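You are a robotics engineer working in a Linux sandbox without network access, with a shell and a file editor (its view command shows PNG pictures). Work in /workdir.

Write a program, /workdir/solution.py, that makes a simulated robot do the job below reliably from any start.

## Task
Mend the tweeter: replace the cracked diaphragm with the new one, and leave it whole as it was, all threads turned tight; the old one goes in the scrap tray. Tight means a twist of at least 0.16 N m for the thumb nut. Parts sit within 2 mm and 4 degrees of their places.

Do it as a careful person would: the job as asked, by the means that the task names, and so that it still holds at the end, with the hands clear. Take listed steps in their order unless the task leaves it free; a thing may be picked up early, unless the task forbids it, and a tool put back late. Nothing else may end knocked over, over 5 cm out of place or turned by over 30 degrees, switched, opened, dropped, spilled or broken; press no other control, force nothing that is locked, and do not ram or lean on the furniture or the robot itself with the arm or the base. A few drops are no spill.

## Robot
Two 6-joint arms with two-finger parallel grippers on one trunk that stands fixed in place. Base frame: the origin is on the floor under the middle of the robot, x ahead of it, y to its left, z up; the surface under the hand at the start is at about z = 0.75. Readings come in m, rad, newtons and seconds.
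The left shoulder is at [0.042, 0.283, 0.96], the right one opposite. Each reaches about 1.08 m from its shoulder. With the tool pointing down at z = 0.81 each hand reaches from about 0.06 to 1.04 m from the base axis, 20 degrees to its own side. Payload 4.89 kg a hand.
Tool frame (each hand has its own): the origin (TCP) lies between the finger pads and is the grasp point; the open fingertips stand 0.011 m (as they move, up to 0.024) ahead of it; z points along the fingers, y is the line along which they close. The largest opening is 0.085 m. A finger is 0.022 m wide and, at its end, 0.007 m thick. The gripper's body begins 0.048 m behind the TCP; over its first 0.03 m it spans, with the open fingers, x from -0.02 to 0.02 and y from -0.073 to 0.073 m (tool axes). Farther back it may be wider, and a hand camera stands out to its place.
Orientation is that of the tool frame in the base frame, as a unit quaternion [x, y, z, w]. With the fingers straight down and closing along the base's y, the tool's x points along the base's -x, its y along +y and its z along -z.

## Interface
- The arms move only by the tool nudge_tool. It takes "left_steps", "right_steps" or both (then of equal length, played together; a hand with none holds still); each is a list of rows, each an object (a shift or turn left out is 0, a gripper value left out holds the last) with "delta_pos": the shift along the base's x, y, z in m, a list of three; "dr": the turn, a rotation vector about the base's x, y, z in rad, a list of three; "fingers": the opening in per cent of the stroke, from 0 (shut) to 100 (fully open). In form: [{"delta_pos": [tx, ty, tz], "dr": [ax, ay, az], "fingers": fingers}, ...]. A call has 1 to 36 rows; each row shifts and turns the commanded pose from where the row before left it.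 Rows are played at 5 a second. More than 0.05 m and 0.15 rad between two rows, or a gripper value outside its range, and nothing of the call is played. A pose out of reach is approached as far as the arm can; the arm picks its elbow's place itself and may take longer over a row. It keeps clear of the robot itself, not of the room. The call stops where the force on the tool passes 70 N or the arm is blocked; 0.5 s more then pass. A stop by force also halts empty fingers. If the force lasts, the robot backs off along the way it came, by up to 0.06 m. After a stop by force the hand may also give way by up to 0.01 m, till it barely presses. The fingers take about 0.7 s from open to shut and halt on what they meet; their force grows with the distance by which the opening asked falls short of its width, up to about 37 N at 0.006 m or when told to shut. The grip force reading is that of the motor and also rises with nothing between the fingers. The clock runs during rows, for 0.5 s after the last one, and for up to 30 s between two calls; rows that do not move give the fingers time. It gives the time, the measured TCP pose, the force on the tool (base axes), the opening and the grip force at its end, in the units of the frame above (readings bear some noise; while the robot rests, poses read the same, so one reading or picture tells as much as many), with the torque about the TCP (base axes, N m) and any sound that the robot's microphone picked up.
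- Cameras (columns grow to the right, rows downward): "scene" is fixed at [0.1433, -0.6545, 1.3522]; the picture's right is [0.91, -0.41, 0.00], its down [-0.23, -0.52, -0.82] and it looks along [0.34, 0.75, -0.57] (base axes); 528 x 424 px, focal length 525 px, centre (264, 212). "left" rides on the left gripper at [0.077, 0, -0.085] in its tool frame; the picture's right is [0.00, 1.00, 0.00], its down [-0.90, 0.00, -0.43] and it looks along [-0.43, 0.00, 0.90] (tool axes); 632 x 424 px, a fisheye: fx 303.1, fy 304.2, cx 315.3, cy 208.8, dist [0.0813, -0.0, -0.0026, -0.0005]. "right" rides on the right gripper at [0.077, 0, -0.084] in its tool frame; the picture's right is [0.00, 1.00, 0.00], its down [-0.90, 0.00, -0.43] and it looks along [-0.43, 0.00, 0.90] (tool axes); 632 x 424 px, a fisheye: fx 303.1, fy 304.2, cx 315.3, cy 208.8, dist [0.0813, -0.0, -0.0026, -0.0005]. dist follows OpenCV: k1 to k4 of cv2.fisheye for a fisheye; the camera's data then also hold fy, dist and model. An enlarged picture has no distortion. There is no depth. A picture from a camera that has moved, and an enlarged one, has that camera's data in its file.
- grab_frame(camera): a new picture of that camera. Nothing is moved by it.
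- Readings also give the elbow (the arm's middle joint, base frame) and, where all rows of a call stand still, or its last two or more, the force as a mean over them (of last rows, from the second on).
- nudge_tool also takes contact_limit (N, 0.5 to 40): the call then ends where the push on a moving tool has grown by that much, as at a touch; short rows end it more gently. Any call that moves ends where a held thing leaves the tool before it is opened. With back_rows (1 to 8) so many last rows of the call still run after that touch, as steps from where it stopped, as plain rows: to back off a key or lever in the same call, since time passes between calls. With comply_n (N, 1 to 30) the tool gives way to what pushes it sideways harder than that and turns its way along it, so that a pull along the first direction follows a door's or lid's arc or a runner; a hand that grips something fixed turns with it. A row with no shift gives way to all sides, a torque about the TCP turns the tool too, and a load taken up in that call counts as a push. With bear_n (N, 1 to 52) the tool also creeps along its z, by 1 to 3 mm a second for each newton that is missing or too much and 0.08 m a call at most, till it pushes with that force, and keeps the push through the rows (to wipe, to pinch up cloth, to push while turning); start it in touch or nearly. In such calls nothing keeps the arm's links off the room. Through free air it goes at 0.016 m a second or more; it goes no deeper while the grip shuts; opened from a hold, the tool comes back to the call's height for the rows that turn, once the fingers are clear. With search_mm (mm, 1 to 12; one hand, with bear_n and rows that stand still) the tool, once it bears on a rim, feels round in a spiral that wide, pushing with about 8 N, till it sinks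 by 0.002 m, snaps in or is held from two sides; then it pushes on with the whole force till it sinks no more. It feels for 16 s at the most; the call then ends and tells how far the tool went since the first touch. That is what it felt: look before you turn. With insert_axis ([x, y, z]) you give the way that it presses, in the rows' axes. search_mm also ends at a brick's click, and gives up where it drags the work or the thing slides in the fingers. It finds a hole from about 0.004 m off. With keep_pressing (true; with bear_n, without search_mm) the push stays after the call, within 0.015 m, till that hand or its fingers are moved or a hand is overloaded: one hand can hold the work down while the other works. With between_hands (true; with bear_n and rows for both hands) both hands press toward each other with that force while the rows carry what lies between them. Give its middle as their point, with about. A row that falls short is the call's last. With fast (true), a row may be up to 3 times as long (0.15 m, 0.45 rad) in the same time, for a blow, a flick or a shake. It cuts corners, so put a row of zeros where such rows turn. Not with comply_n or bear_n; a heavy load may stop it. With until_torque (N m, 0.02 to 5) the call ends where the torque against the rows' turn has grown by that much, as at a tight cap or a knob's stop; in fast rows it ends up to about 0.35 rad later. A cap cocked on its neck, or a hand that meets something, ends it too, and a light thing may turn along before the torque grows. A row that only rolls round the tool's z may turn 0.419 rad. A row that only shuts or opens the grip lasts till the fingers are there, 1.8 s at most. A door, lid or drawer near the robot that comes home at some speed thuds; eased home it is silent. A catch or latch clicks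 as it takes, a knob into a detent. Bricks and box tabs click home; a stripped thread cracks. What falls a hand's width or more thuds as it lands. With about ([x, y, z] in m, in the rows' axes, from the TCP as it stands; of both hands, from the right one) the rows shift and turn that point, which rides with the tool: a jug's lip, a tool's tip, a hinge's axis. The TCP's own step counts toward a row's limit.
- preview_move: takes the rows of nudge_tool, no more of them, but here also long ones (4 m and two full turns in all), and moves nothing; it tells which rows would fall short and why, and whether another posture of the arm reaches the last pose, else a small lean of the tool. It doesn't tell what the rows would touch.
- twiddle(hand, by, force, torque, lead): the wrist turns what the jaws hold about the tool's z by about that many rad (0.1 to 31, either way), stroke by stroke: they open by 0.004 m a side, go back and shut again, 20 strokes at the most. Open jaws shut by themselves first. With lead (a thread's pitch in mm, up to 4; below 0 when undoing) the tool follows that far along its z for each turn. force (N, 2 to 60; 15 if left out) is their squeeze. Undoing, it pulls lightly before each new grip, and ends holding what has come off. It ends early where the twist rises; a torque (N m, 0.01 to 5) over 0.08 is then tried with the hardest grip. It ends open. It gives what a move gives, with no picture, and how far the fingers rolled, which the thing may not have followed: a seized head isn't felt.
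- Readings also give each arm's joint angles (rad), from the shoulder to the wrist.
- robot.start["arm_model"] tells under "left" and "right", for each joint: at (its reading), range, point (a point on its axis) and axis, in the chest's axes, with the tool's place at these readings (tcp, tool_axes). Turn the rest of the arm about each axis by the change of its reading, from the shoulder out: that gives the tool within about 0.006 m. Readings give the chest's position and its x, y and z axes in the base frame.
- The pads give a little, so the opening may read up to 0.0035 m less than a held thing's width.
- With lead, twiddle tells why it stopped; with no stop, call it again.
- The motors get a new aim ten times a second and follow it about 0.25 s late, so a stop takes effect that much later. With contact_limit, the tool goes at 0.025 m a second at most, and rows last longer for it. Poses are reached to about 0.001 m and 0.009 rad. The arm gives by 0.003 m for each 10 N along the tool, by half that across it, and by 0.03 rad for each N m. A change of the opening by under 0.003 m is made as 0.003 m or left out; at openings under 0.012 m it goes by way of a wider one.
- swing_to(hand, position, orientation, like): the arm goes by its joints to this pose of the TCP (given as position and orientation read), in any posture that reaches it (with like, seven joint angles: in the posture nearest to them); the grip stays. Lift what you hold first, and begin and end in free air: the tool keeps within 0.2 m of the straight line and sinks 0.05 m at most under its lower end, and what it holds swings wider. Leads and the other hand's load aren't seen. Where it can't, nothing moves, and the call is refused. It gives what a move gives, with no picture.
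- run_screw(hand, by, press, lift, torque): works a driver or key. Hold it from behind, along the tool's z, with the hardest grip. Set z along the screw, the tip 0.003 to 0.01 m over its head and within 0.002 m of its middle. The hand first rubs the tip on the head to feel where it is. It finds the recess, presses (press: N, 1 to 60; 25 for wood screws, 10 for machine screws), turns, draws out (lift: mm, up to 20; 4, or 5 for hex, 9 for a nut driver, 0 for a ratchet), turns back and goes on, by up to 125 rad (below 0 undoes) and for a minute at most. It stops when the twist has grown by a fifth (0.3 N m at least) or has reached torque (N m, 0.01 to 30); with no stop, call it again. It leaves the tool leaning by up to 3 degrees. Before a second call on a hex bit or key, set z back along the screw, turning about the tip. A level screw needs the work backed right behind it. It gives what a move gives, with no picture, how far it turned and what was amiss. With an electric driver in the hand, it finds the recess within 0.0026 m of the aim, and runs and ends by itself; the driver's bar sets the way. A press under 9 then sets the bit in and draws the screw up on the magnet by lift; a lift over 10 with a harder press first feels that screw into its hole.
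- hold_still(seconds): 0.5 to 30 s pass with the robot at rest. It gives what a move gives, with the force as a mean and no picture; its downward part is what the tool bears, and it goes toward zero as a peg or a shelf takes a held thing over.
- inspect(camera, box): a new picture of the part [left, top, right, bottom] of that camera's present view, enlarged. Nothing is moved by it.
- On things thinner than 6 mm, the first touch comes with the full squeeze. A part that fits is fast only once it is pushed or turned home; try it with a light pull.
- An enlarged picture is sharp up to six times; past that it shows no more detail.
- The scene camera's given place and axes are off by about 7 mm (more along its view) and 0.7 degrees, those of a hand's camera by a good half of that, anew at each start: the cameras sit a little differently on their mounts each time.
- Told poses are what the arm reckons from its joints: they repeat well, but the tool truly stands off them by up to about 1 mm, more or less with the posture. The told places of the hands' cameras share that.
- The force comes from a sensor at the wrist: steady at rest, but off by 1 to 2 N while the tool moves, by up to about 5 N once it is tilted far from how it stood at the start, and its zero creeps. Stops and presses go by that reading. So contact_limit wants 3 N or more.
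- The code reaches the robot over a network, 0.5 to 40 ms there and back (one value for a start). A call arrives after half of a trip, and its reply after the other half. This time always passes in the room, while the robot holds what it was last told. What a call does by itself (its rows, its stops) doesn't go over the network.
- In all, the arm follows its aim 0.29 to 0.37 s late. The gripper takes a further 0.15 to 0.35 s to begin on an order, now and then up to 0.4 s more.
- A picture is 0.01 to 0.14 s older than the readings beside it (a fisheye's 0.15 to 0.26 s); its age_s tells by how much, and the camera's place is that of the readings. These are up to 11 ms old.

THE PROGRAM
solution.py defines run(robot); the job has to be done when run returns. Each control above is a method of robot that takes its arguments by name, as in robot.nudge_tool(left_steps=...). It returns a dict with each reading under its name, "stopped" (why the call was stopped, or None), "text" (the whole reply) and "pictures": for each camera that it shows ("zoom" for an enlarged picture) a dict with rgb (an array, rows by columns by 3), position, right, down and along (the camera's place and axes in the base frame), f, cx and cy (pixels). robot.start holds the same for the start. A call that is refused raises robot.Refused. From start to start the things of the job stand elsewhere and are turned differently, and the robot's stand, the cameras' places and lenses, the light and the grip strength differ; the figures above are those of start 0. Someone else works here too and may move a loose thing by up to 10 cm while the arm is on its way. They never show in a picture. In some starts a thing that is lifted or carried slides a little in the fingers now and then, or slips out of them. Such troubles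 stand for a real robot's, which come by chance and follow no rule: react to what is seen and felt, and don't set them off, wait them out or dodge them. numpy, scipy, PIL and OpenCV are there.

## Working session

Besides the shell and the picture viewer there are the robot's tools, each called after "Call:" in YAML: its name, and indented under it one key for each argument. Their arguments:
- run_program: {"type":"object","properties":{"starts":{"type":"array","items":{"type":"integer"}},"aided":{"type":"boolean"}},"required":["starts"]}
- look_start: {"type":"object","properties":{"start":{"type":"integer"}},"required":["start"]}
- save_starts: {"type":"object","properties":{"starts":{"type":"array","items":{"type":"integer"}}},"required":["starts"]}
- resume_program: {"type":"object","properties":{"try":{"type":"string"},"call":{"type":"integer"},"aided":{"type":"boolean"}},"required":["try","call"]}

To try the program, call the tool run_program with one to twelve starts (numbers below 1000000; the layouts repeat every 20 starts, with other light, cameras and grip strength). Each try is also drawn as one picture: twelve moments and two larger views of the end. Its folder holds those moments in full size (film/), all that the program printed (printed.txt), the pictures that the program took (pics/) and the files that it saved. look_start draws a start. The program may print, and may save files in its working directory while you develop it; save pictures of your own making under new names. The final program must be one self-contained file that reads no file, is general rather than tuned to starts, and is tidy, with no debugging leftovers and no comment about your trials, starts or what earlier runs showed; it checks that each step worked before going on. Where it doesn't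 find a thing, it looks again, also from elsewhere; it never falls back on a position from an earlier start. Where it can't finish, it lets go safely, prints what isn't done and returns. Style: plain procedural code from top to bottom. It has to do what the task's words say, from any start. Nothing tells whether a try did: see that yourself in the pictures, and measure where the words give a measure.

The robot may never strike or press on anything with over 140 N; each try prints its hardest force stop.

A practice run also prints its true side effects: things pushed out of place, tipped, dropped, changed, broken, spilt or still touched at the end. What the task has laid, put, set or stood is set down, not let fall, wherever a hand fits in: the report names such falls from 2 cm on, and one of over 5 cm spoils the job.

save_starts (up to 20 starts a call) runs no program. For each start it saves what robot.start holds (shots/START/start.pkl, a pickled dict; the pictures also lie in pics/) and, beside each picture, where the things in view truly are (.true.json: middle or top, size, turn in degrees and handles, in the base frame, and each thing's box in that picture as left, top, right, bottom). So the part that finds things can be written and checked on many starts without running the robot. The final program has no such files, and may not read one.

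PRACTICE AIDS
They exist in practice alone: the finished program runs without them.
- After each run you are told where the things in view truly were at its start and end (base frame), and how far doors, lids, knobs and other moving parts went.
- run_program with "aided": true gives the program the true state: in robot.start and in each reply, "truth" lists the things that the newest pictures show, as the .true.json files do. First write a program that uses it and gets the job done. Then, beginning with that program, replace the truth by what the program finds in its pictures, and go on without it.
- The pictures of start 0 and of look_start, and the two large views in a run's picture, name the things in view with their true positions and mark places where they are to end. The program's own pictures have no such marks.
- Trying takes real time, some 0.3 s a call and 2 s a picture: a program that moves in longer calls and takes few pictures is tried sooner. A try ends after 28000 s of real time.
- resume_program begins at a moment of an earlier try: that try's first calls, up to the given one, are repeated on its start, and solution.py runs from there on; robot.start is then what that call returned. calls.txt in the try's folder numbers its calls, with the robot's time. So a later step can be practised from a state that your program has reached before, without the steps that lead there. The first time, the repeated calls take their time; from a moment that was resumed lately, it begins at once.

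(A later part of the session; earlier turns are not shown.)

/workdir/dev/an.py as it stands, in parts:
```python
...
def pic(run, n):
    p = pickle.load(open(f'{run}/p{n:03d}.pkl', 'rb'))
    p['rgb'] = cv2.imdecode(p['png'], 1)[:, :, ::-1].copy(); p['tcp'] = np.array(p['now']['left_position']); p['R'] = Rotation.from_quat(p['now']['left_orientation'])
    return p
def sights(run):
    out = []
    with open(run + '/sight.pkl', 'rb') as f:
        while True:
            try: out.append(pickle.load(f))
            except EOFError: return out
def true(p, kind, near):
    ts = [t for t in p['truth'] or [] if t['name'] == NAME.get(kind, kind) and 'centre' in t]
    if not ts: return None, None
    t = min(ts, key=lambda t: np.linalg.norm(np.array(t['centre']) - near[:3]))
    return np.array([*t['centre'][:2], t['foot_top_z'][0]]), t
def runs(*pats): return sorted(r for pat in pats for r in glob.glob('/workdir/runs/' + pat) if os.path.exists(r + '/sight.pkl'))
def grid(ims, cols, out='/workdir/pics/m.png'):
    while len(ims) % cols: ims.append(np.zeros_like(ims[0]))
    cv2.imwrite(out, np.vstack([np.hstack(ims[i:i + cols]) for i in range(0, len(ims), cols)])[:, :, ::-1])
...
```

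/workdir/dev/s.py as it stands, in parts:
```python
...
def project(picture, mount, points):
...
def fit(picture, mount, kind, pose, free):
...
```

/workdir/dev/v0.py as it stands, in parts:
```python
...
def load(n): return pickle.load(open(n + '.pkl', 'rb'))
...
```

View /workdir/start0/pics/000_scene.png

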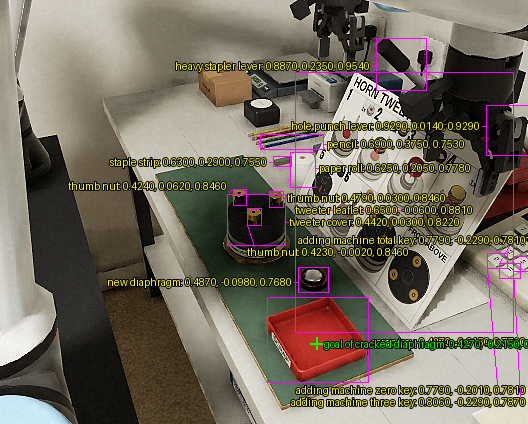

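```bash
cd /workdir && ls runs/013_start5 | head -20; grep -n "^==" runs/013_start5/log.txt; awk '/^== put_nut_on/{c++} c==1' runs/013_start5/log.txt | cut -c1-230 | head -120
```

```text
calls.txt
film
film.png
log.txt
p001.pkl
p002.pkl
p003.pkl
p004.pkl
p005.pkl
p006.pkl
p007.pkl
p008.pkl
p009.pkl
p010.pkl
p011.pkl
p012.pkl
p013.pkl
p014.pkl
p015.pkl
p016.pkl
1:== get_ready [] t 0.0
31:== take_off ['nut', 0] t 33.9
80:== take_off ['nut', 1] t 124.4
132:== take_off ['nut', 2] t 214.2
185:== take_off ['cover'] t 306.8
205:== take_off ['pad'] t 330.4
230:== take_off ['ring'] t 358.6
256:== scrap [] t 388.5
288:== put_on ['new diaphragm'] t 424.8
321:== put_on ['ring'] t 458.6
357:== put_on ['pad'] t 495.5
389:== put_on ['cover'] t 528.1
409:== put_on ['cover'] t 546.7
438:== put_nut_on [0] t 577.9
537:== put_nut_on [0] t 675.5
636:== put_nut_on [1] t 827.3
700:== put_nut_on [2] t 944.2
== put_nut_on [0] t 577.9
  put_nut_on/look_from_above t=579.2 d=[36.5  1.1  0.4] w=[-0.006 -0.006  0.   ]   -> p=[0.4298 0.1297 0.9196] q6=0.375 F=[-0.6, -1.0, -1.1] Tz=0.0 gap=0.0372 g=0.1  
   pic 54 inspect
   see stud pic 54 0.03s  | q=1.00 [0.4304 0.1295 0.7597] [0. 0. 0.] col=[] err=[38.4  0.5 -0.3] yaw=0.0 tilt=0 | q=0.76 [0.4307 0.1358 0.7597] [0. 0. 0.] col=[] err=[38.7  6.8 -0.3] yaw=0.0 tilt=0 | q=0.65 [0.4335 0.1355 0.7597] 
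  fetch/look_from_above  t=581.1 d=[-97.1 -94.    0.1] w=[0.002 0.002 0.   ]   -> p=[0.332  0.0357 0.9198] q6=0.665 F=[-0.3, -1.1, -0.8] Tz=-0.01 gap=0.0372 g=0.0  
   pic 55 inspect
   see nut pic 55 0.03s  | q=0.90 [0.332  0.0362 0.7597] [ 0.  0. -0.] col=[34.75  0.82] err=[ 1.   0.2 -0.3] yaw=-21.0 tilt=0
  fetch/reach_for        t=582.5 d=[0. 0. 0.] w=[0 0 0] [33.8]  -> p=[0.3321 0.0358 0.9198] q6=0.665 F=[-0.1, -0.9, -0.8] Tz=-0.01 gap=0.034 g=0.1  
  fetch/reach_for        t=583.3 d=[-0.1  0.4 -0.1] w=[0.002 0.002 0.   ]   -> p=[0.3321 0.0358 0.9198] q6=0.665 F=[-0.1, -0.8, -0.7] Tz=0.0 gap=0.034 g=0.0  
  fetch/reach_for        t=588.8 d=[   0.     0.  -123.6] w=[0. 0. 0.]  [5] -> p=[0.3326 0.0363 0.7965] q6=0.665 F=[0.1, -0.5, -0.1] Tz=0.01 gap=0.034 g=0.1  
  reach_for/align        t=589.6 d=[-0.4 -0.1  0. ] w=[0. 0. 0.]   -> p=[0.3327 0.0363 0.7966] q6=0.663 F=[0.1, -0.7, -0.1] Tz=0.02 gap=0.034 g=0.2  
  reach_for/align        t=590.4 d=[-0.4 -0.1  0. ] w=[0. 0. 0.]   -> p=[0.3316 0.0358 0.7966] q6=0.667 F=[-0.2, -0.8, 0.0] Tz=0.01 gap=0.034 g=0.0  
  reach_for/align        t=591.2 d=[0.2 0.2 0. ] w=[0. 0. 0.]   -> p=[0.3317 0.0359 0.7966] q6=0.667 F=[-0.1, -0.6, -0.3] Tz=0.01 gap=0.034 g=0.0  
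  fetch/squeeze          t=592.6 d=[0. 0. 0.] w=[0 0 0] [18.8]  -> p=[0.3316 0.0362 0.7967] q6=0.665 F=[-0.8, -0.4, 0.1] Tz=0.0 gap=0.0212 g=17.4  
  insert/carry           t=594.1 d=[  0.    0.  107.5] w=[0. 0. 0.]   -> p=[0.3314 0.0365 0.9037] q6=0.665 F=[-0.1, -0.1, -1.4] Tz=-0.02 gap=0.0212 g=17.8  
  insert/carry           t=595.5 d=[99.  93.   0.5] w=[0.002 0.    0.   ]   -> p=[0.4302 0.1298 0.9043] q6=0.375 F=[-0.3, -0.4, -1.0] Tz=0.0 gap=0.0212 g=17.5  
  put_nut_on/insert      t=597.5 d=[0. 0. 0.] w=[0.    0.    2.475]   -> p=[0.4306 0.1296 0.904 ] q6=2.847 F=[-0.5, -0.1, -1.3] Tz=0.0 gap=0.0212 g=17.4  
  put_nut_on/insert      t=598.5 d=[0. 0. 0.] w=[0. 0. 0.]   -> p=[0.4306 0.1296 0.904 ] q6=2.845 F=[-0.5, -0.1, -1.2] Tz=0.0 gap=0.0212 g=17.5  
   pic 56 inspect
   see nut pic 56 0.12s  | q=0.75 [0.4297 0.1303 0.8622] [  0.    0.  141.7] col=[34.14  0.86] err=[-1.3  1.3 -2.8] yaw=120.0 tilt=1
  insert/hold_over       t=599.4 d=[ 0.7 -0.7  0. ] w=[0. 0. 0.]   -> p=[0.4314 0.1289 0.9037] q6=2.845 F=[-0.4, -0.7, -1.2] Tz=0.0 gap=0.0212 g=17.5  
  put_nut_on/insert      t=600.6 d=[  0.    0.  -11.2] w=[0. 0. 0.]  [4] -> p=[0.4314 0.1289 0.8936] q6=2.847 F=[-0.2, -0.3, -0.8] Tz=0.01 gap=0.0212 g=18.1  
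  put_nut_on/insert      t=601.6 d=[0. 0. 0.] w=[0. 0. 0.]   -> p=[0.4313 0.1289 0.8936] q6=2.847 F=[0.0, -0.2, -0.6] Tz=0.01 gap=0.0212 g=17.5  
   pic 57 inspect
   see nut pic 57 0.09s  | q=0.79 [0.4299 0.1297 0.8512] [  0.    0.  141.6] col=[33.71  0.86] err=[-2.1  1.7 -2.8] yaw=120.0 tilt=1
  insert/hold_over       t=602.5 d=[ 0.5 -0.2  0. ] w=[0. 0. 0.]   -> p=[0.4321 0.1283 0.8931] q6=2.847 F=[0.0, -0.9, -0.8] Tz=0.01 gap=0.0212 g=17.4  
  insert/align           t=603.3 d=[-0.2  0.3  0. ] w=[0. 0. 0.]   -> p=[0.4314 0.1289 0.8933] q6=2.847 F=[-0.2, -0.3, -1.0] Tz=0.0 gap=0.0212 g=17.3  
  insert/align           t=604.1 d=[ 0.2 -0.1  0. ] w=[0. 0. 0.]   -> p=[0.4313 0.1289 0.8932] q6=2.847 F=[-0.7, -0.3, -0.7] Tz=0.0 gap=0.0212 g=17.8  
  insert/align           t=604.8 d=[ 0.3 -0.1  0. ] w=[0. 0. 0.]   -> p=[0.4325 0.1283 0.8928] q6=2.847 F=[0.0, -0.1, -0.4] Tz=0.0 gap=0.0212 g=17.0  
  insert/align           t=605.6 d=[-0.4  0.3  0. ] w=[0. 0. 0.]   -> p=[0.4315 0.129  0.8933] q6=2.847 F=[-0.2, -0.4, -0.5] Tz=-0.01 gap=0.0212 g=17.3  
  put_nut_on/insert      t=607.8 d=[  0.    0.  -11.7] w=[0. 0. 0.]  [4] -> p=[0.4319 0.1294 0.8871] q6=2.845 F=[-0.8, -0.7, 0.1] Tz=0.0 gap=0.0212 g=17.5 STOP stopped in row 8 (left hand): the force on the tool changed by as much
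  put_nut_on/insert      t=608.8 d=[0. 0. 5.] w=[0. 0. 0.]   -> p=[0.4319 0.1296 0.8925] q6=2.845 F=[0.5, -0.7, -1.4] Tz=0.0 gap=0.0212 g=17.8  
  put_nut_on/insert      t=609.7 d=[0. 0. 0.] w=[0. 0. 0.]   -> p=[0.4318 0.1296 0.8923] q6=2.845 F=[0.3, -0.5, -1.3] Tz=0.0 gap=0.0212 g=17.1  
   pic 58 inspect
   see nut pic 58 0.08s  | q=0.81 [0.4307 0.1301 0.8506] [  0.    0.  141.7] col=[33.65  0.86] err=[-1.3  1.1 -2.4] yaw=120.0 tilt=1
  insert/hold_over       t=610.6 d=[-0.3 -0.6  0. ] w=[0. 0. 0.]   -> p=[0.4319 0.128  0.8921] q6=2.847 F=[0.2, -0.4, -1.7] Tz=0.0 gap=0.0212 g=17.5  
  insert/align           t=611.4 d=[0.3 0.6 0. ] w=[0. 0. 0.]   -> p=[0.432  0.1295 0.8921] q6=2.845 F=[-0.2, -0.8, -1.9] Tz=0.0 gap=0.0212 g=17.8  
  insert/align           t=612.2 d=[ 0.2 -0.3  0. ] w=[0. 0. 0.]   -> p=[0.4327 0.129  0.892 ] q6=2.845 F=[-0.2, -0.8, -1.5] Tz=0.0 gap=0.0212 g=17.9  
  put_nut_on/insert      t=614.4 d=[  0.    0.  -11.1] w=[0. 0. 0.]  [4] -> p=[0.4327 0.1289 0.8873] q6=2.845 F=[-0.7, -0.9, 0.1] Tz=0.02 gap=0.0212 g=17.6 STOP stopped in row 8 (left hand): the force on the tool changed by as muc
  put_nut_on/insert      t=615.4 d=[0.  0.  4.1] w=[0. 0. 0.]   -> p=[0.4327 0.129  0.8913] q6=2.845 F=[-1.1, -0.9, -1.7] Tz=0.0 gap=0.0212 g=17.1  
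  insert/align           t=616.2 d=[-1.2  0.9  0. ] w=[0. 0. 0.]   -> p=[0.4316 0.1297 0.891 ] q6=2.845 F=[-0.6, -0.4, -0.8] Tz=0.0 gap=0.0212 g=17.0  
  put_nut_on/insert      t=617.9 d=[  0.    0.  -10.1] w=[0. 0. 0.]  [4] -> p=[0.4313 0.1297 0.887 ] q6=2.845 F=[0.1, -0.8, -0.3] Tz=0.0 gap=0.0212 g=17.6 STOP stopped in row 6 (left hand): the force on the tool changed by as much
  put_nut_on/insert      t=618.9 d=[0.  0.  4.4] w=[0. 0. 0.]   -> p=[0.4314 0.1297 0.8914] q6=2.845 F=[-0.8, -0.3, -0.9] Tz=0.0 gap=0.0212 g=17.4  
  insert/align           t=619.7 d=[-0.5 -0.4  0. ] w=[0. 0. 0.]   -> p=[0.4308 0.129  0.8913] q6=2.847 F=[-0.9, -0.3, -1.4] Tz=-0.01 gap=0.0212 g=17.0  
  put_nut_on/insert      t=621.5 d=[  0.    0.  -10.4] w=[0. 0. 0.]  [4] -> p=[0.4309 0.1289 0.887 ] q6=2.847 F=[-0.4, -0.9, -0.4] Tz=0.01 gap=0.0212 g=17.8 STOP stopped in row 7 (left hand): the force on the tool changed by as mu
  put_nut_on/insert      t=622.5 d=[0.  0.  4.4] w=[0. 0. 0.]   -> p=[0.4306 0.1292 0.8913] q6=2.847 F=[0.4, -1.0, -1.1] Tz=0.0 gap=0.0212 g=17.6  
  insert/align           t=623.3 d=[ 0.5 -0.7  0. ] w=[0. 0. 0.]   -> p=[0.4306 0.1293 0.8912] q6=2.847 F=[0.5, -0.9, -1.2] Tz=0.0 gap=0.0212 g=17.6  
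  insert/align           t=624.1 d=[ 0.5 -0.7  0. ] w=[0. 0. 0.]   -> p=[0.4314 0.1284 0.891 ] q6=2.847 F=[0.6, -0.7, -0.8] Tz=0.0 gap=0.0212 g=17.4  
  put_nut_on/insert      t=626.3 d=[  0.    0.  -10.1] w=[0. 0. 0.]  [4] -> p=[0.4313 0.1284 0.8871] q6=2.847 F=[-0.1, -1.0, -0.7] Tz=0.01 gap=0.0212 g=17.8 STOP stopped in row 8 (left hand): the force on the tool changed by as mu
  put_nut_on/insert      t=627.2 d=[0.  0.  4.3] w=[0. 0. 0.]   -> p=[0.4316 0.1283 0.8912] q6=2.847 F=[0.3, -0.5, -0.6] Tz=-0.01 gap=0.0212 g=17.2  
  put_nut_on/insert      t=628.2 d=[0. 0. 0.] w=[0. 0. 0.]   -> p=[0.4315 0.1283 0.891 ] q6=2.847 F=[0.4, -0.5, -0.9] Tz=-0.01 gap=0.0212 g=17.6  
   pic 59 inspect
   see nut pic 59 0.08s  | q=0.79 [0.4306 0.1289 0.8494] [  0.    0.  141.6] col=[33.66  0.86] err=[-1.4  1.9 -2.6] yaw=119.0 tilt=1
  insert/hold_over       t=629.1 d=[-0.2  0.6  0. ] w=[0. 0. 0.]   -> p=[0.4316 0.1283 0.8911] q6=2.847 F=[0.1, -0.3, -0.7] Tz=-0.01 gap=0.0212 g=17.4  
  insert/align           t=629.9 d=[1.4 0.6 0. ] w=[0. 0. 0.]   -> p=[0.432  0.1291 0.8909] q6=2.845 F=[-0.2, -0.9, -1.0] Tz=0.0 gap=0.0212 g=18.0  
  insert/align           t=630.7 d=[ 0.6 -0.1  0. ] w=[0. 0. 0.]   -> p=[0.4334 0.1293 0.8907] q6=2.843 F=[-0.5, -1.0, -0.6] Tz=-0.01 gap=0.0212 g=17.9  
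  insert/align           t=631.5 d=[-0.2 -0.2  0. ] w=[0. 0. 0.]   -> p=[0.4327 0.1285 0.8919] q6=2.845 F=[0.0, -0.5, -0.3] Tz=-0.01 gap=0.0212 g=17.6  
  put_nut_on/insert      t=633.4 d=[  0.    0.  -11.1] w=[0. 0. 0.]  [4] -> p=[0.433  0.1282 0.887 ] q6=2.845 F=[-0.9, -0.8, 0.5] Tz=0.01 gap=0.0212 g=17.8 STOP stopped in row 7 (left hand): the force on the tool changed by as muc
  put_nut_on/insert      t=634.4 d=[0.  0.  4.3] w=[0. 0. 0.]   -> p=[0.4328 0.1286 0.8909] q6=2.845 F=[-0.2, -0.6, -1.1] Tz=-0.01 gap=0.0212 g=17.5  
  insert/align           t=635.1 d=[-0.3  1.5  0. ] w=[0. 0. 0.]   -> p=[0.4329 0.13   0.8911] q6=2.843 F=[0.1, -0.7, -1.1] Tz=-0.01 gap=0.0212 g=18.2  
  insert/align           t=635.9 d=[-0.2  0.1  0. ] w=[0. 0. 0.]   -> p=[0.4328 0.13   0.891 ] q6=2.843 F=[0.0, -0.7, -1.0] Tz=-0.01 gap=0.0212 g=17.8  
  put_nut_on/insert      t=638.0 d=[  0.    0.  -10.2] w=[0. 0. 0.]  [4] -> p=[0.4327 0.13   0.8871] q6=2.843 F=[0.0, -0.6, 0.3] Tz=0.01 gap=0.0212 g=17.5 STOP stopped in row 8 (left hand): the force on the tool changed by as much
  put_nut_on/insert      t=639.0 d=[0.  0.  4.2] w=[0. 0. 0.]   -> p=[0.4325 0.1301 0.891 ] q6=2.843 F=[-0.7, 0.2, -0.7] Tz=0.0 gap=0.0212 g=17.7  
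  insert/align           t=639.8 d=[-0.7  0.3  0. ] w=[0. 0. 0.]   -> p=[0.432  0.1309 0.8911] q6=2.841 F=[-0.4, -0.6, -0.7] Tz=-0.02 gap=0.0212 g=18.0  
  insert/align           t=640.6 d=[-0.4 -0.2  0. ] w=[0. 0. 0.]   -> p=[0.432  0.1309 0.891 ] q6=2.841 F=[-0.3, -0.4, -1.0] Tz=0.0 gap=0.0212 g=17.2  
  insert/align           t=641.4 d=[-0.4 -0.2  0. ] w=[0. 0. 0.]   -> p=[0.4312 0.1299 0.8909] q6=2.843 F=[-0.7, -0.3, -0.6] Tz=-0.01 gap=0.0212 g=17.3  
  insert/align           t=642.1 d=[0.1 0.4 0. ] w=[0. 0. 0.]   -> p=[0.4313 0.1299 0.8909] q6=2.843 F=[-0.8, -0.4, -0.8] Tz=-0.01 gap=0.0212 g=17.5  
  insert/align           t=642.9 d=[0.  0.4 0. ] w=[0. 0. 0.]   -> p=[0.4311 0.1315 0.8908] q6=2.841 F=[-0.2, -0.4, -1.0] Tz=-0.01 gap=0.0212 g=17.1  
  insert/align           t=643.7 d=[ 0.1 -0.5  0. ] w=[0. 0. 0.]   -> p=[0.4311 0.1315 0.8908] q6=2.841 F=[-0.2, -0.5, -0.8] Tz=0.0 gap=0.0212 g=17.5  
  insert/align           t=644.5 d=[ 0.1 -0.5  0. ] w=[0. 0. 0.]   -> p=[0.4313 0.13   0.8919] q6=2.843 F=[-0.5, -0.6, -0.9] Tz=0.0 gap=0.0212 g=17.2  
  put_nut_on/insert      t=646.4 d=[  0.    0.  -11.1] w=[0. 0. 0.]  [4] -> p=[0.4311 0.13   0.8872] q6=2.843 F=[-0.2, -1.1, -0.2] Tz=0.0 gap=0.0212 g=18.0 STOP stopped in row 7 (left hand): the force on the tool changed by as muc
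  put_nut_on/insert      t=647.3 d=[0.  0.  4.1] w=[0. 0. 0.]   -> p=[0.431  0.13   0.8912] q6=2.843 F=[-0.3, -0.7, -0.5] Tz=-0.01 gap=0.0212 g=17.9  
  insert/align           t=648.1 d=[-0.6  0.1  0. ] w=[0. 0. 0.]   -> p=[0.431  0.13   0.8911] q6=2.843 F=[-0.3, -0.6, -0.6] Tz=-0.01 gap=0.0212 g=17.7  
  insert/align           t=648.9 d=[-0.6  0.1  0. ] w=[0. 0. 0.]   -> p=[0.4305 0.1309 0.8909] q6=2.843 F=[0.1, -0.1, -0.6] Tz=-0.01 gap=0.0212 g=17.9  
  insert/align           t=649.7 d=[-0.3 -0.5  0. ] w=[0. 0. 0.]   -> p=[0.4296 0.1299 0.8908] q6=2.845 F=[0.4, -0.7, -0.9] Tz=-0.01 gap=0.0212 g=17.4  
  insert/align           t=650.5 d=[0.3 0.1 0. ] w=[0. 0. 0.]   -> p=[0.4297 0.13   0.8908] q6=2.845 F=[0.4, -0.5, -0.9] Tz=0.0 gap=0.0212 g=18.3  
  put_nut_on/insert      t=652.6 d=[  0.   0. -10.] w=[0. 0. 0.]  [4] -> p=[0.4304 0.1296 0.8872] q6=2.845 F=[0.0, -0.8, -0.6] Tz=-0.01 gap=0.0212 g=18.1 STOP stopped in row 8 (left hand): the force on the tool changed by as much 
  put_nut_on/insert      t=653.5 d=[0.  0.  4.1] w=[0. 0. 0.]   -> p=[0.4303 0.1295 0.8911] q6=2.845 F=[-0.3, -1.1, -0.7] Tz=-0.02 gap=0.0212 g=17.5  
  insert/align           t=654.3 d=[-0.4 -0.4  0. ] w=[0. 0. 0.]   -> p=[0.4302 0.1295 0.8909] q6=2.845 F=[-0.5, -1.4, -1.0] Tz=-0.02 gap=0.0212 g=17.4  
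  insert/align           t=655.1 d=[-0.4 -0.4  0. ] w=[0. 0. 0.]   -> p=[0.4296 0.1288 0.8911] q6=2.847 F=[0.2, -1.1, -0.9] Tz=-0.01 gap=0.0212 g=17.6  
  put_nut_on/insert      t=657.2 d=[  0.    0.  -10.3] w=[0. 0. 0.]  [4] -> p=[0.4296 0.1285 0.887 ] q6=2.848 F=[0.2, -1.4, 0.1] Tz=0.01 gap=0.0212 g=17.2 STOP stopped in row 8 (left hand): the force on the tool changed by as much
  put_nut_on/insert      t=658.1 d=[0.  0.  4.3] w=[0. 0. 0.]   -> p=[0.4295 0.129  0.8912] q6=2.847 F=[0.1, -0.8, -1.4] Tz=-0.01 gap=0.0212 g=17.7  
  insert/align           t=658.9 d=[ 0.3 -0.8  0. ] w=[0. 0. 0.]   -> p=[0.4295 0.1291 0.891 ] q6=2.847 F=[0.2, -0.7, -1.1] Tz=0.0 gap=0.0212 g=17.3  
  insert/align           t=659.7 d=[ 0.6 -1.4  0. ] w=[0. 0. 0.]   -> p=[0.4303 0.1267 0.8908] q6=2.852 F=[0.4, -0.5, -1.4] Tz=0.01 gap=0.0212 g=17.7  
  insert/align           t=660.5 d=[-0.1  0.6  0. ] w=[0. 0. 0.]   -> p=[0.4304 0.1268 0.8909] q6=2.852 F=[0.3, -0.5, -1.4] Tz=0.01 gap=0.0212 g=17.1  
  insert/align           t=661.3 d=[-0.2  0.5  0. ] w=[0. 0. 0.]   -> p=[0.4296 0.1275 0.8909] q6=2.85 F=[0.2, -0.5, -1.0] Tz=0.01 gap=0.0212 g=17.2  
  put_nut_on/insert      t=663.2 d=[  0.    0.  -10.1] w=[0. 0. 0.]  [4] -> p=[0.4298 0.1278 0.8872] q6=2.85 F=[-0.1, -0.2, 0.4] Tz=0.0 gap=0.0212 g=17.2 STOP stopped in row 7 (left hand): the force on the tool changed by as much 
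  put_nut_on/insert      t=664.2 d=[0.  0.  4.1] w=[0. 0. 0.]   -> p=[0.4297 0.1275 0.8915] q6=2.85 F=[0.0, 0.1, -1.0] Tz=0.01 gap=0.0212 g=17.9  
  insert/align           t=665.0 d=[ 1.6 -0.3  0. ] w=[0. 0. 0.]   -> p=[0.4312 0.1278 0.8911] q6=2.848 F=[-0.4, -0.6, -0.8] Tz=0.01 gap=0.0212 g=17.6  
  insert/align           t=665.8 d=[ 0.1 -0.4  0. ] w=[0. 0. 0.]   -> p=[0.4318 0.1269 0.8907] q6=2.85 F=[-0.6, -0.7, -0.4] Tz=0.01 gap=0.0212 g=18.0  
  insert/align           t=666.5 d=[-0.3  0.2  0. ] w=[0. 0. 0.]   -> p=[0.4313 0.1277 0.8908] q6=2.848 F=[-0.3, -0.9, -0.9] Tz=0.0 gap=0.0212 g=17.5  
  insert/align           t=667.3 d=[ 0.  -0.3  0. ] w=[0. 0. 0.]   -> p=[0.4313 0.1277 0.8908] q6=2.848 F=[-0.6, -1.0, -1.0] Tz=0.0 gap=0.0212 g=17.7  
  put_nut_on/insert      t=669.2 d=[  0.   0. -10.] w=[0. 0. 0.]  [4] -> p=[0.4317 0.127  0.8871] q6=2.85 F=[-0.3, -0.7, 0.5] Tz=0.0 gap=0.0212 g=17.1 STOP stopped in row 7 (left hand): the force on the tool changed by as much as 
  put_nut_on/insert      t=670.2 d=[0.  0.  4.2] w=[0. 0. 0.]   -> p=[0.4314 0.127  0.8914] q6=2.85 F=[-0.5, 0.0, -1.6] Tz=0.0 gap=0.0212 g=17.3  
  insert/align           t=671.0 d=[0.7 0.4 0. ] w=[0. 0. 0.]   -> p=[0.4322 0.1279 0.8913] q6=2.847 F=[-0.5, -0.4, -1.0] Tz=0.0 gap=0.0212 g=17.5  
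  put_nut_on/insert      t=672.7 d=[  0.    0.  -10.5] w=[0. 0. 0.]  [4] -> p=[0.4321 0.128  0.8871] q6=2.847 F=[0.0, -0.1, -0.1] Tz=0.01 gap=0.0212 g=17.2 STOP stopped in row 6 (left hand): the force on the tool changed by as muc
  put_nut_on/insert      t=673.7 d=[0.  0.  4.2] w=[0. 0. 0.]   -> p=[0.432  0.1279 0.8912] q6=2.847 F=[0.4, -0.9, -0.9] Tz=0.0 gap=0.0212 g=18.0  
TROUBLE in put_nut_on/insert it does not go into its place
  recover                t=675.5 d=[ 0.   0.  28.5] w=[0. 0. 0.]  [15] -> p=[0.4318 0.128  0.9197] q6=2.847 F=[0.6, -0.2, -1.0] Tz=0.0 gap=0.0212 g=17.7  
```

```bash
cd /workdir && ls pics | head -50; ls dev; cat dev/t8.py; ls shots | head -30; python3 -c "
import json
d=json.load(open('shots/5/'+[f for f in __import__('os').listdir('shots/5') if f.endswith('true.json')][0])) if any(f.endswith('true.json') for f in __import__('os').listdir('shots/5')) else None
print(d if d is None else str(d)[:1500])"; ls shots/5 shots/5/pics
```

```text
all0.png
all1.png
m.png
m2.png
an.py
dbg.py
e1.py
e2.py
e3.py
e4.py
e5.py
e6.py
e7.py
e8.py
e9.py
lib.py
mk.sh
mkd.sh
mounts.json
s.py
t1.py
t2.py
t3.py
t4.py
t5.py
t6.py
t7.py
t8.py
v0.py
x1.py
from an import *
import s
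ims = []
for run in runs('013*'):
    last = None
    for g in sights(run):
        if 'in_hand' in g['stack']:
            p = pic(run, g['n']); T, t = true(p, g['kind'], g['guess'])
            key = (g['kind'], t['yaw'])
            loc = p['R'].inv().apply(T - p['tcp']) * 1e3 - [0, 0, s.PARTS[g['kind']].grasp * 1e3]
            if g['kind'] == 'nut':
                est = p['R'].inv().apply(g['out'][0][1][:3] - T) * 1e3
                if key != last:
                    print(run[-8:], g['n'], g['kind'], 'slide', loc, 'tilt', t['tilt'], 'err(tool)', est, 'gap', p['now']['left_finger_gap'])
                    ims.append(overlay(s, p, g['mount'], 'nut', g['out'][0][1], text=f"{run[-8:]} {g['n']}"))
            elif np.abs(loc).max() > 1.4: print(run[-8:], g['n'], g['kind'], 'slide', loc, 'tilt', t['tilt'])
            last = key
grid(ims[:20], 5)
0
1
10
11
12
13
14
15
16
17
18
19
2
3
4
5
6
7
8
9
None
shots/5:
pics
start.pkl

shots/5/pics:
000_left.json
000_left.png
000_left.true.json
000_right.json
000_right.png
000_right.true.json
000_scene.json
000_scene.png
000_scene.true.json
```

View /workdir/runs/013_start5/film.png

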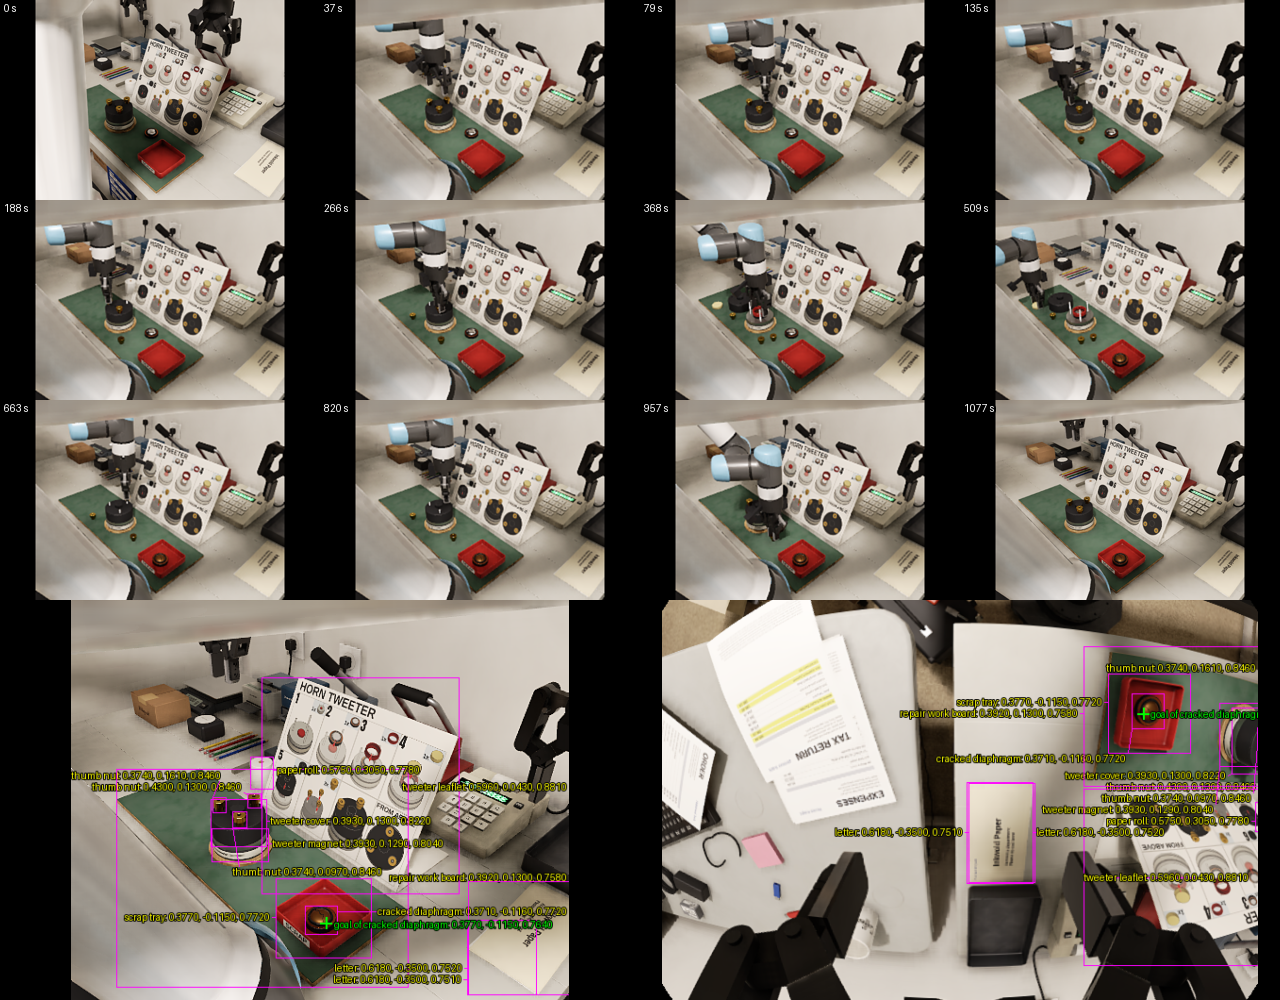

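```bash
cd /workdir/dev && cat > t9.py <<'E'
from an import *
import s
ims=[]
for run in runs('013*'):
    last=None
    for g in sights(run):
        if 'in_hand' in g['stack'] and g['kind']=='nut':
            p=pic(run,g['n']); T,t=true(p,'nut',g['guess'])
            key=(t['yaw'],)
            if key!=last:
                loc=p['R'].inv().apply(T-p['tcp'])*1e3
                out=[]
                # fit with the true height
                q,pose=s.fit(p,g['mount'],'nut',np.r_[T,0,0,0],[s.X,s.Y])
                print(run[-8:],g['n'],g['stack'][-3],'loc',loc,'tilt',t['tilt'],'q',round(q,2),'err',p['R'].inv().apply(pose[:3]-T)*1e3,'est loc',p['R'].inv().apply(pose[:3]-p['tcp'])*1e3, 'gap',p['now']['left_finger_gap'])
                if len(ims)<6: ims.append(cv2.resize(p['rgb'],(420,420)))
            last=key
grid(ims,3)
print(p['rgb'].shape, p['f'])
E
python3 t9.py
```

```text
_start21 9 set_down loc [ 0.45 -0.38 37.  ] tilt 0 q 0.77 err [-0.62  0.48  0.  ] est loc [-0.18  0.11 37.  ] gap 0.0211
_start21 12 set_down loc [-0.4   0.03 36.8 ] tilt 0 q 0.75 err [0.19 0.01 0.  ] est loc [-0.21  0.03 36.8 ] gap 0.0211
_start21 15 set_down loc [ 0.3   0.27 37.1 ] tilt 0 q 0.78 err [-0.08 -0.03  0.  ] est loc [ 0.22  0.24 37.1 ] gap 0.0224
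_start42 9 set_down loc [ 0.43 -1.07 35.6 ] tilt 0 q 0.64 err [0.18 0.55 0.  ] est loc [ 0.62 -0.52 35.6 ] gap 0.0222
_start42 12 set_down loc [-0.28 -0.98 36.51] tilt 0 q 0.7 err [-0.49  0.55 -0.  ] est loc [-0.77 -0.43 36.5 ] gap 0.0211
_start42 15 set_down loc [ 0.47 -1.3  36.4 ] tilt 0 q 0.74 err [ 0.21  0.91 -0.  ] est loc [ 0.68 -0.39 36.4 ] gap 0.0222
_start42 60 insert loc [-0.12  0.83 35.5 ] tilt 0 q 0.6 err [-0.99 -0.63 -0.  ] est loc [-1.1  0.2 35.5] gap 0.0222
_start42 63 insert loc [-0.9   1.03 35.49] tilt 2 q 0.75 err [-0.33 -0.86  0.  ] est loc [-1.23  0.17 35.5 ] gap 0.0222
_start42 64 insert loc [-0.61  0.29 35.8 ] tilt 4 q 0.52 err [-1.11 -0.05  0.  ] est loc [-1.72  0.24 35.81] gap 0.0211
_start42 68 insert loc [ 0.96  0.91 36.  ] tilt 0 q 0.71 err [-0.58 -0.66  0.  ] est loc [ 0.39  0.25 36.  ] gap 0.0211
_start42 72 insert loc [-0.45  0.79 37.2 ] tilt 1 q 0.68 err [-0.09 -0.33  0.  ] est loc [-0.53  0.46 37.2 ] gap 0.0222
3_start5 9 set_down loc [ 0.84 -0.16 36.2 ] tilt 0 q 0.69 err [-1.06 -0.13  0.  ] est loc [-0.22 -0.29 36.2 ] gap 0.0212
3_start5 12 set_down loc [ 0.93 -0.6  35.9 ] tilt 0 q 0.69 err [-1.28  0.19 -0.  ] est loc [-0.35 -0.41 35.9 ] gap 0.0212
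3_start5 15 set_down loc [ 0.15  0.13 36.7 ] tilt 0 q 0.74 err [-0.84 -0.65 -0.  ] est loc [-0.68 -0.52 36.7 ] gap 0.022
3_start5 56 insert loc [ 0.61  0.   39.  ] tilt 1 q 0.73 err [ 0.28 -0.14 -0.  ] est loc [ 0.89 -0.14 39.  ] gap 0.0212
3_start5 59 insert loc [ 1.12  0.49 39.01] tilt 1 q 0.71 err [-0.33 -0.7  -0.  ] est loc [ 0.8  -0.22 39.  ] gap 0.0212
3_start5 60 insert loc [ 0.34 -0.11 38.6 ] tilt 1 q 0.71 err [0.45 0.15 0.  ] est loc [ 0.79  0.04 38.61] gap 0.0212
3_start5 70 insert loc [ 0.59  0.72 36.8 ] tilt 0 q 0.71 err [ 0.   -0.76  0.  ] est loc [ 0.59 -0.04 36.8 ] gap 0.0212
(632, 632, 3) 552.1
```

View /workdir/pics/m.png

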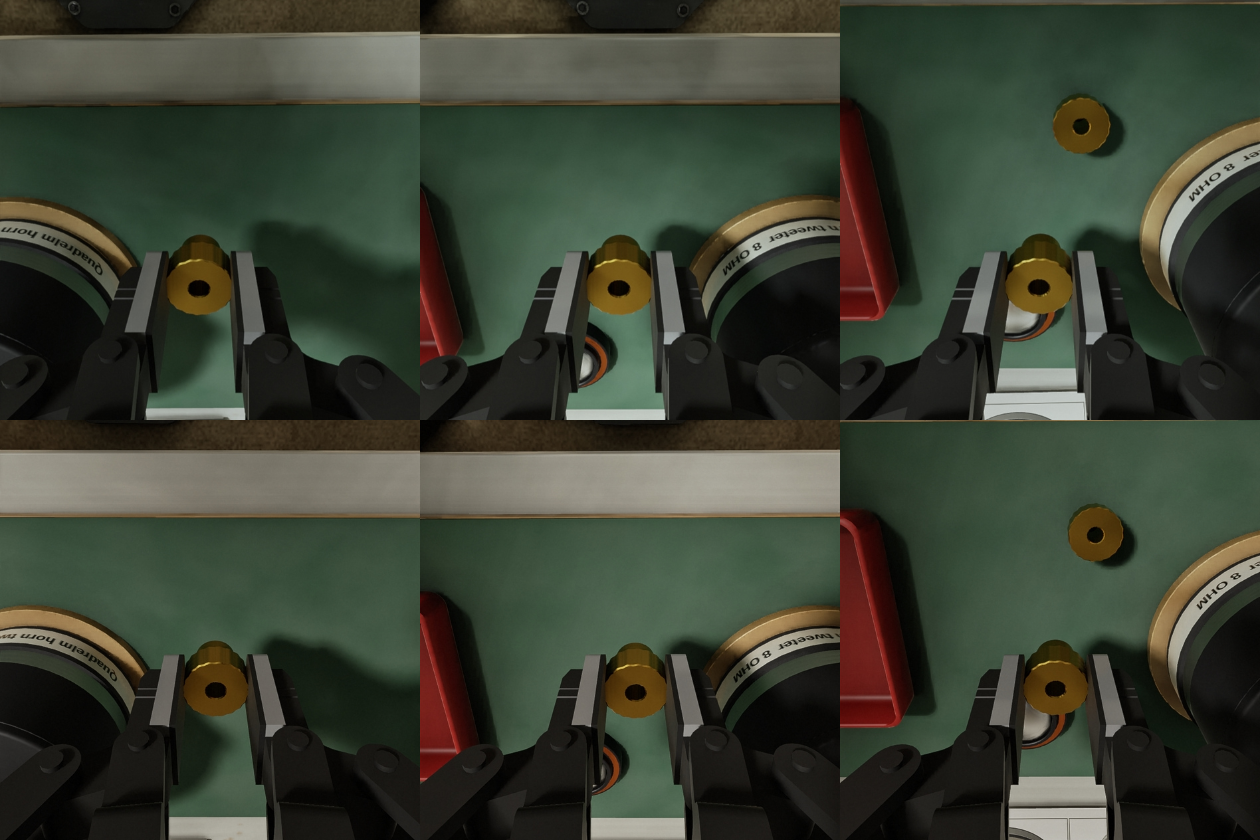

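```bash
cd /workdir/dev && cat x1.py | head -40; head -c 2500 ../runs/014_start21/printed.txt
```

```text
def run(robot):
    robot = _Proxy(robot)
    job = SimpleNamespace(robot=robot, now=robot.start, mount=np.zeros(6), floor=0.76, held=None, parked={})
    get_ready(job)
    first = True
    for yaw in (0, 1.5, -1.5):
        print('yaw', yaw)
        for x in (0.22, 0.25, 0.28, 0.31, 0.34, 0.37):
            line = ''
            for y in np.arange(-0.3, 0.61, 0.05):
                a = np.array([x, y, 0.92]) - tcp(job)
                r = robot.r.preview_move(left_steps=[{'delta_pos': a.round(4).tolist(), 'dr': [0, 0, yaw]}, {'delta_pos': [0, 0, -0.137]}])
                bad = 'short' in r['text'] and 'no row' not in r['text'].lower()
                if first or (x == 0.28 and abs(y - 0.35) < 0.01 and yaw == 0): print({k: v for k, v in r.items() if k not in ('truth',)}); first = False
                line += 'X' if bad else '.'
            print(x, line)
    for n in (0, 1):
        pose = find(job, 'nut', seated(job, 'nut', n))
        reach_for(job, 'nut', pose)
        play(job, roll_rows(0.5 - wrist(job)))
        for sign, torques in ((1, (0.05, 0.1, 0.15, 0.2, 0.25)), (-1, (0.1, 0.16, 0.22, 0.22, 0.18, 0.28, 0.28, 0.34, 0.4, 0.5, 0.6, 0.7, 0.8))) if n == 0 else ((-1, (0.1, 0.13, 0.16, 0.19, 0.22, 0.25, 0.28)),):
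            for T in torques:
                release(job, 'nut'); play(job, [fingers(0)]); q = wrist(job)
                st = play(job, roll_rows(sign * 0.9, 0.04), until_torque=T)
                close_look(job)
                t = min([t for t in _D.truth if t['name'] == 'thumb nut'], key=lambda t: np.linalg.norm(t['centre'][:2] - pose[:2]))
                m = [t['yaw'] for t in _D.truth if 'magnet' in t['name']]
                print(n, sign, T, 'turned', round(wrist(job) - q, 3), 'Tz', job.now['left_wrist_torque'][2], 'yaw', t['yaw'], m, bool(st), 'crack' in job.now['text'])
                if sign > 0 and not st: break
                if abs(wrist(job)) > 1.9: release(job, 'nut'); play(job, roll_rows(-wrist(job)))
        release(job, 'nut'); recover(job)
yaw 0
{'stopped': None, 'text': 'left hand would fall short: row 1, 2 (row 1: the arm would meet the other arm; short by 0.092 m and 0.0 rad; no clear posture reaches the last pose from here; it does with the tool turned by [-0.524, 0.0, 0.0] rad about the base axes)', 'left hand would fall short': 'row 1, 2 (row 1: the arm would meet the other arm; short by 0.092 m and 0.0 rad; no clear posture reaches the last pose from here; it does with the tool turned by [-0.524, 0.0, 0.0] rad about the base axes)', 'pictures': {}}
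0.22 XXX........XXXXXXXX
0.25 XX.........XXXXXXXX
{'stopped': None, 'text': "left hand would fall short: row 2 (row 2: the arm would meet the robot's body; short by 0.061 m and 0.0 rad; another posture of the arm reaches the last pose)", 'left hand would fall short': "row 2 (row 2: the arm would meet the robot's body; short by 0.061 m and 0.0 rad; another posture of the arm reaches the last pose)", 'pictures': {}}
0.28 XX..........XXXXXX.
0.31 .............XXXX..
0.34 ...................
0.37 ...................
yaw 1.5
0.22 XX..XXXXXXXXXXXXXXX
0.25 XX.........XXXXXXXX
0.28 ............XXXXXX.
0.31 .............XXXX..
0.34 ...................
0.37 ...................
yaw -1.5
0.22 XX.....XXXXXXXXXXXX
0.25 XX.........XXXXXXXX
0.28 ............XXXXXX.
0.31 .............XXXX..
0.34 ...................
0.37 ...................
0 1 0.05 turned 0.075 Tz 0.02 yaw -86.0 [-90.0] True False
0 1 0.1 turned 0.897 Tz -0.02 yaw -34.0 [-90.0] False False
0 -1 0.1 turned -0.894 Tz 0.06 yaw -85.0 [-90.0] False False
0 -1 0.16 turned -0.326 Tz -0.15 yaw -104.0 [-90.0] True False
0 -1 0.22 turned -0.061 Tz -0.18 yaw -107.0 [-90.0] True False
0 -1 0.22 turned -0.373 Tz -0.17 yaw -108.0 [-90.0] True False
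0 -1 0.18 turned -0.014 Tz -0.22 yaw -108.0 [-90.0] True False
0 -1 0.28 turned -0.055 Tz -0.22 yaw -111.0 [-90.0] True False
0 -1 0.28 turned -0.028 Tz -0.26 yaw -113.0 [-90.0] True False
0 -1 0.34 turned -0.061 Tz -0.2 yaw -115.0 [-90.0] True False
0 -1 0.4 turned -0.045 Tz -0.19 yaw -118.0 [-90.0] True False
0 -1 0.5 turned -0.091 Tz -0.03 yaw -121.0 [-90.0] True False
0 -1 0.6 turned -0.883 Tz 0.41 yaw -127.0 [-90.0] False False
0 -1 0.7 turned -0.885 Tz 0.49 yaw -129.0 [-91.0] False False
0 -1 0.8 turned -0.889 Tz 0.29 yaw -131.0 [-91.0] False False
1 -1 0.1 turned -0.085 Tz -0.07 yaw -96.0 [-91.0] True False
1 -1 0.13 turned -0.061 Tz -0.09 yaw -99.0 [-91.0] True False
1 -1 0.16 turned -0.072 Tz -0.15 yaw -103.0 [-91.0] True False
1 -1 0.19 turned -0.056
```

```bash
cd /workdir/dev && cat > t10.py <<'E'
from an import *
import s
ims=[]
for run,ns in (('013_start42',(60,63,64,68)),('013_start5',(56,59,70,9))):
    run='/workdir/runs/'+run
    for n in ns:
        p=pic(run,n); T,t=true(p,'nut',p['tcp']-[0,0,0.036])
        uv=s.project(p,p['mount'],T+[0,0,0.011]); u,v=uv.round().astype(int)
        im=cv2.resize(p['rgb'][v-80:v+80,u-80:u+80],(400,400),interpolation=cv2.INTER_CUBIC)
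        cv2.putText(im,f"{run[-7:]} {n} tilt {t['tilt']}",(3,14),0,0.45,(255,255,0))
        ims.append(im)
grid(ims,4)
E
python3 t10.py
```

```text
(no output)
```

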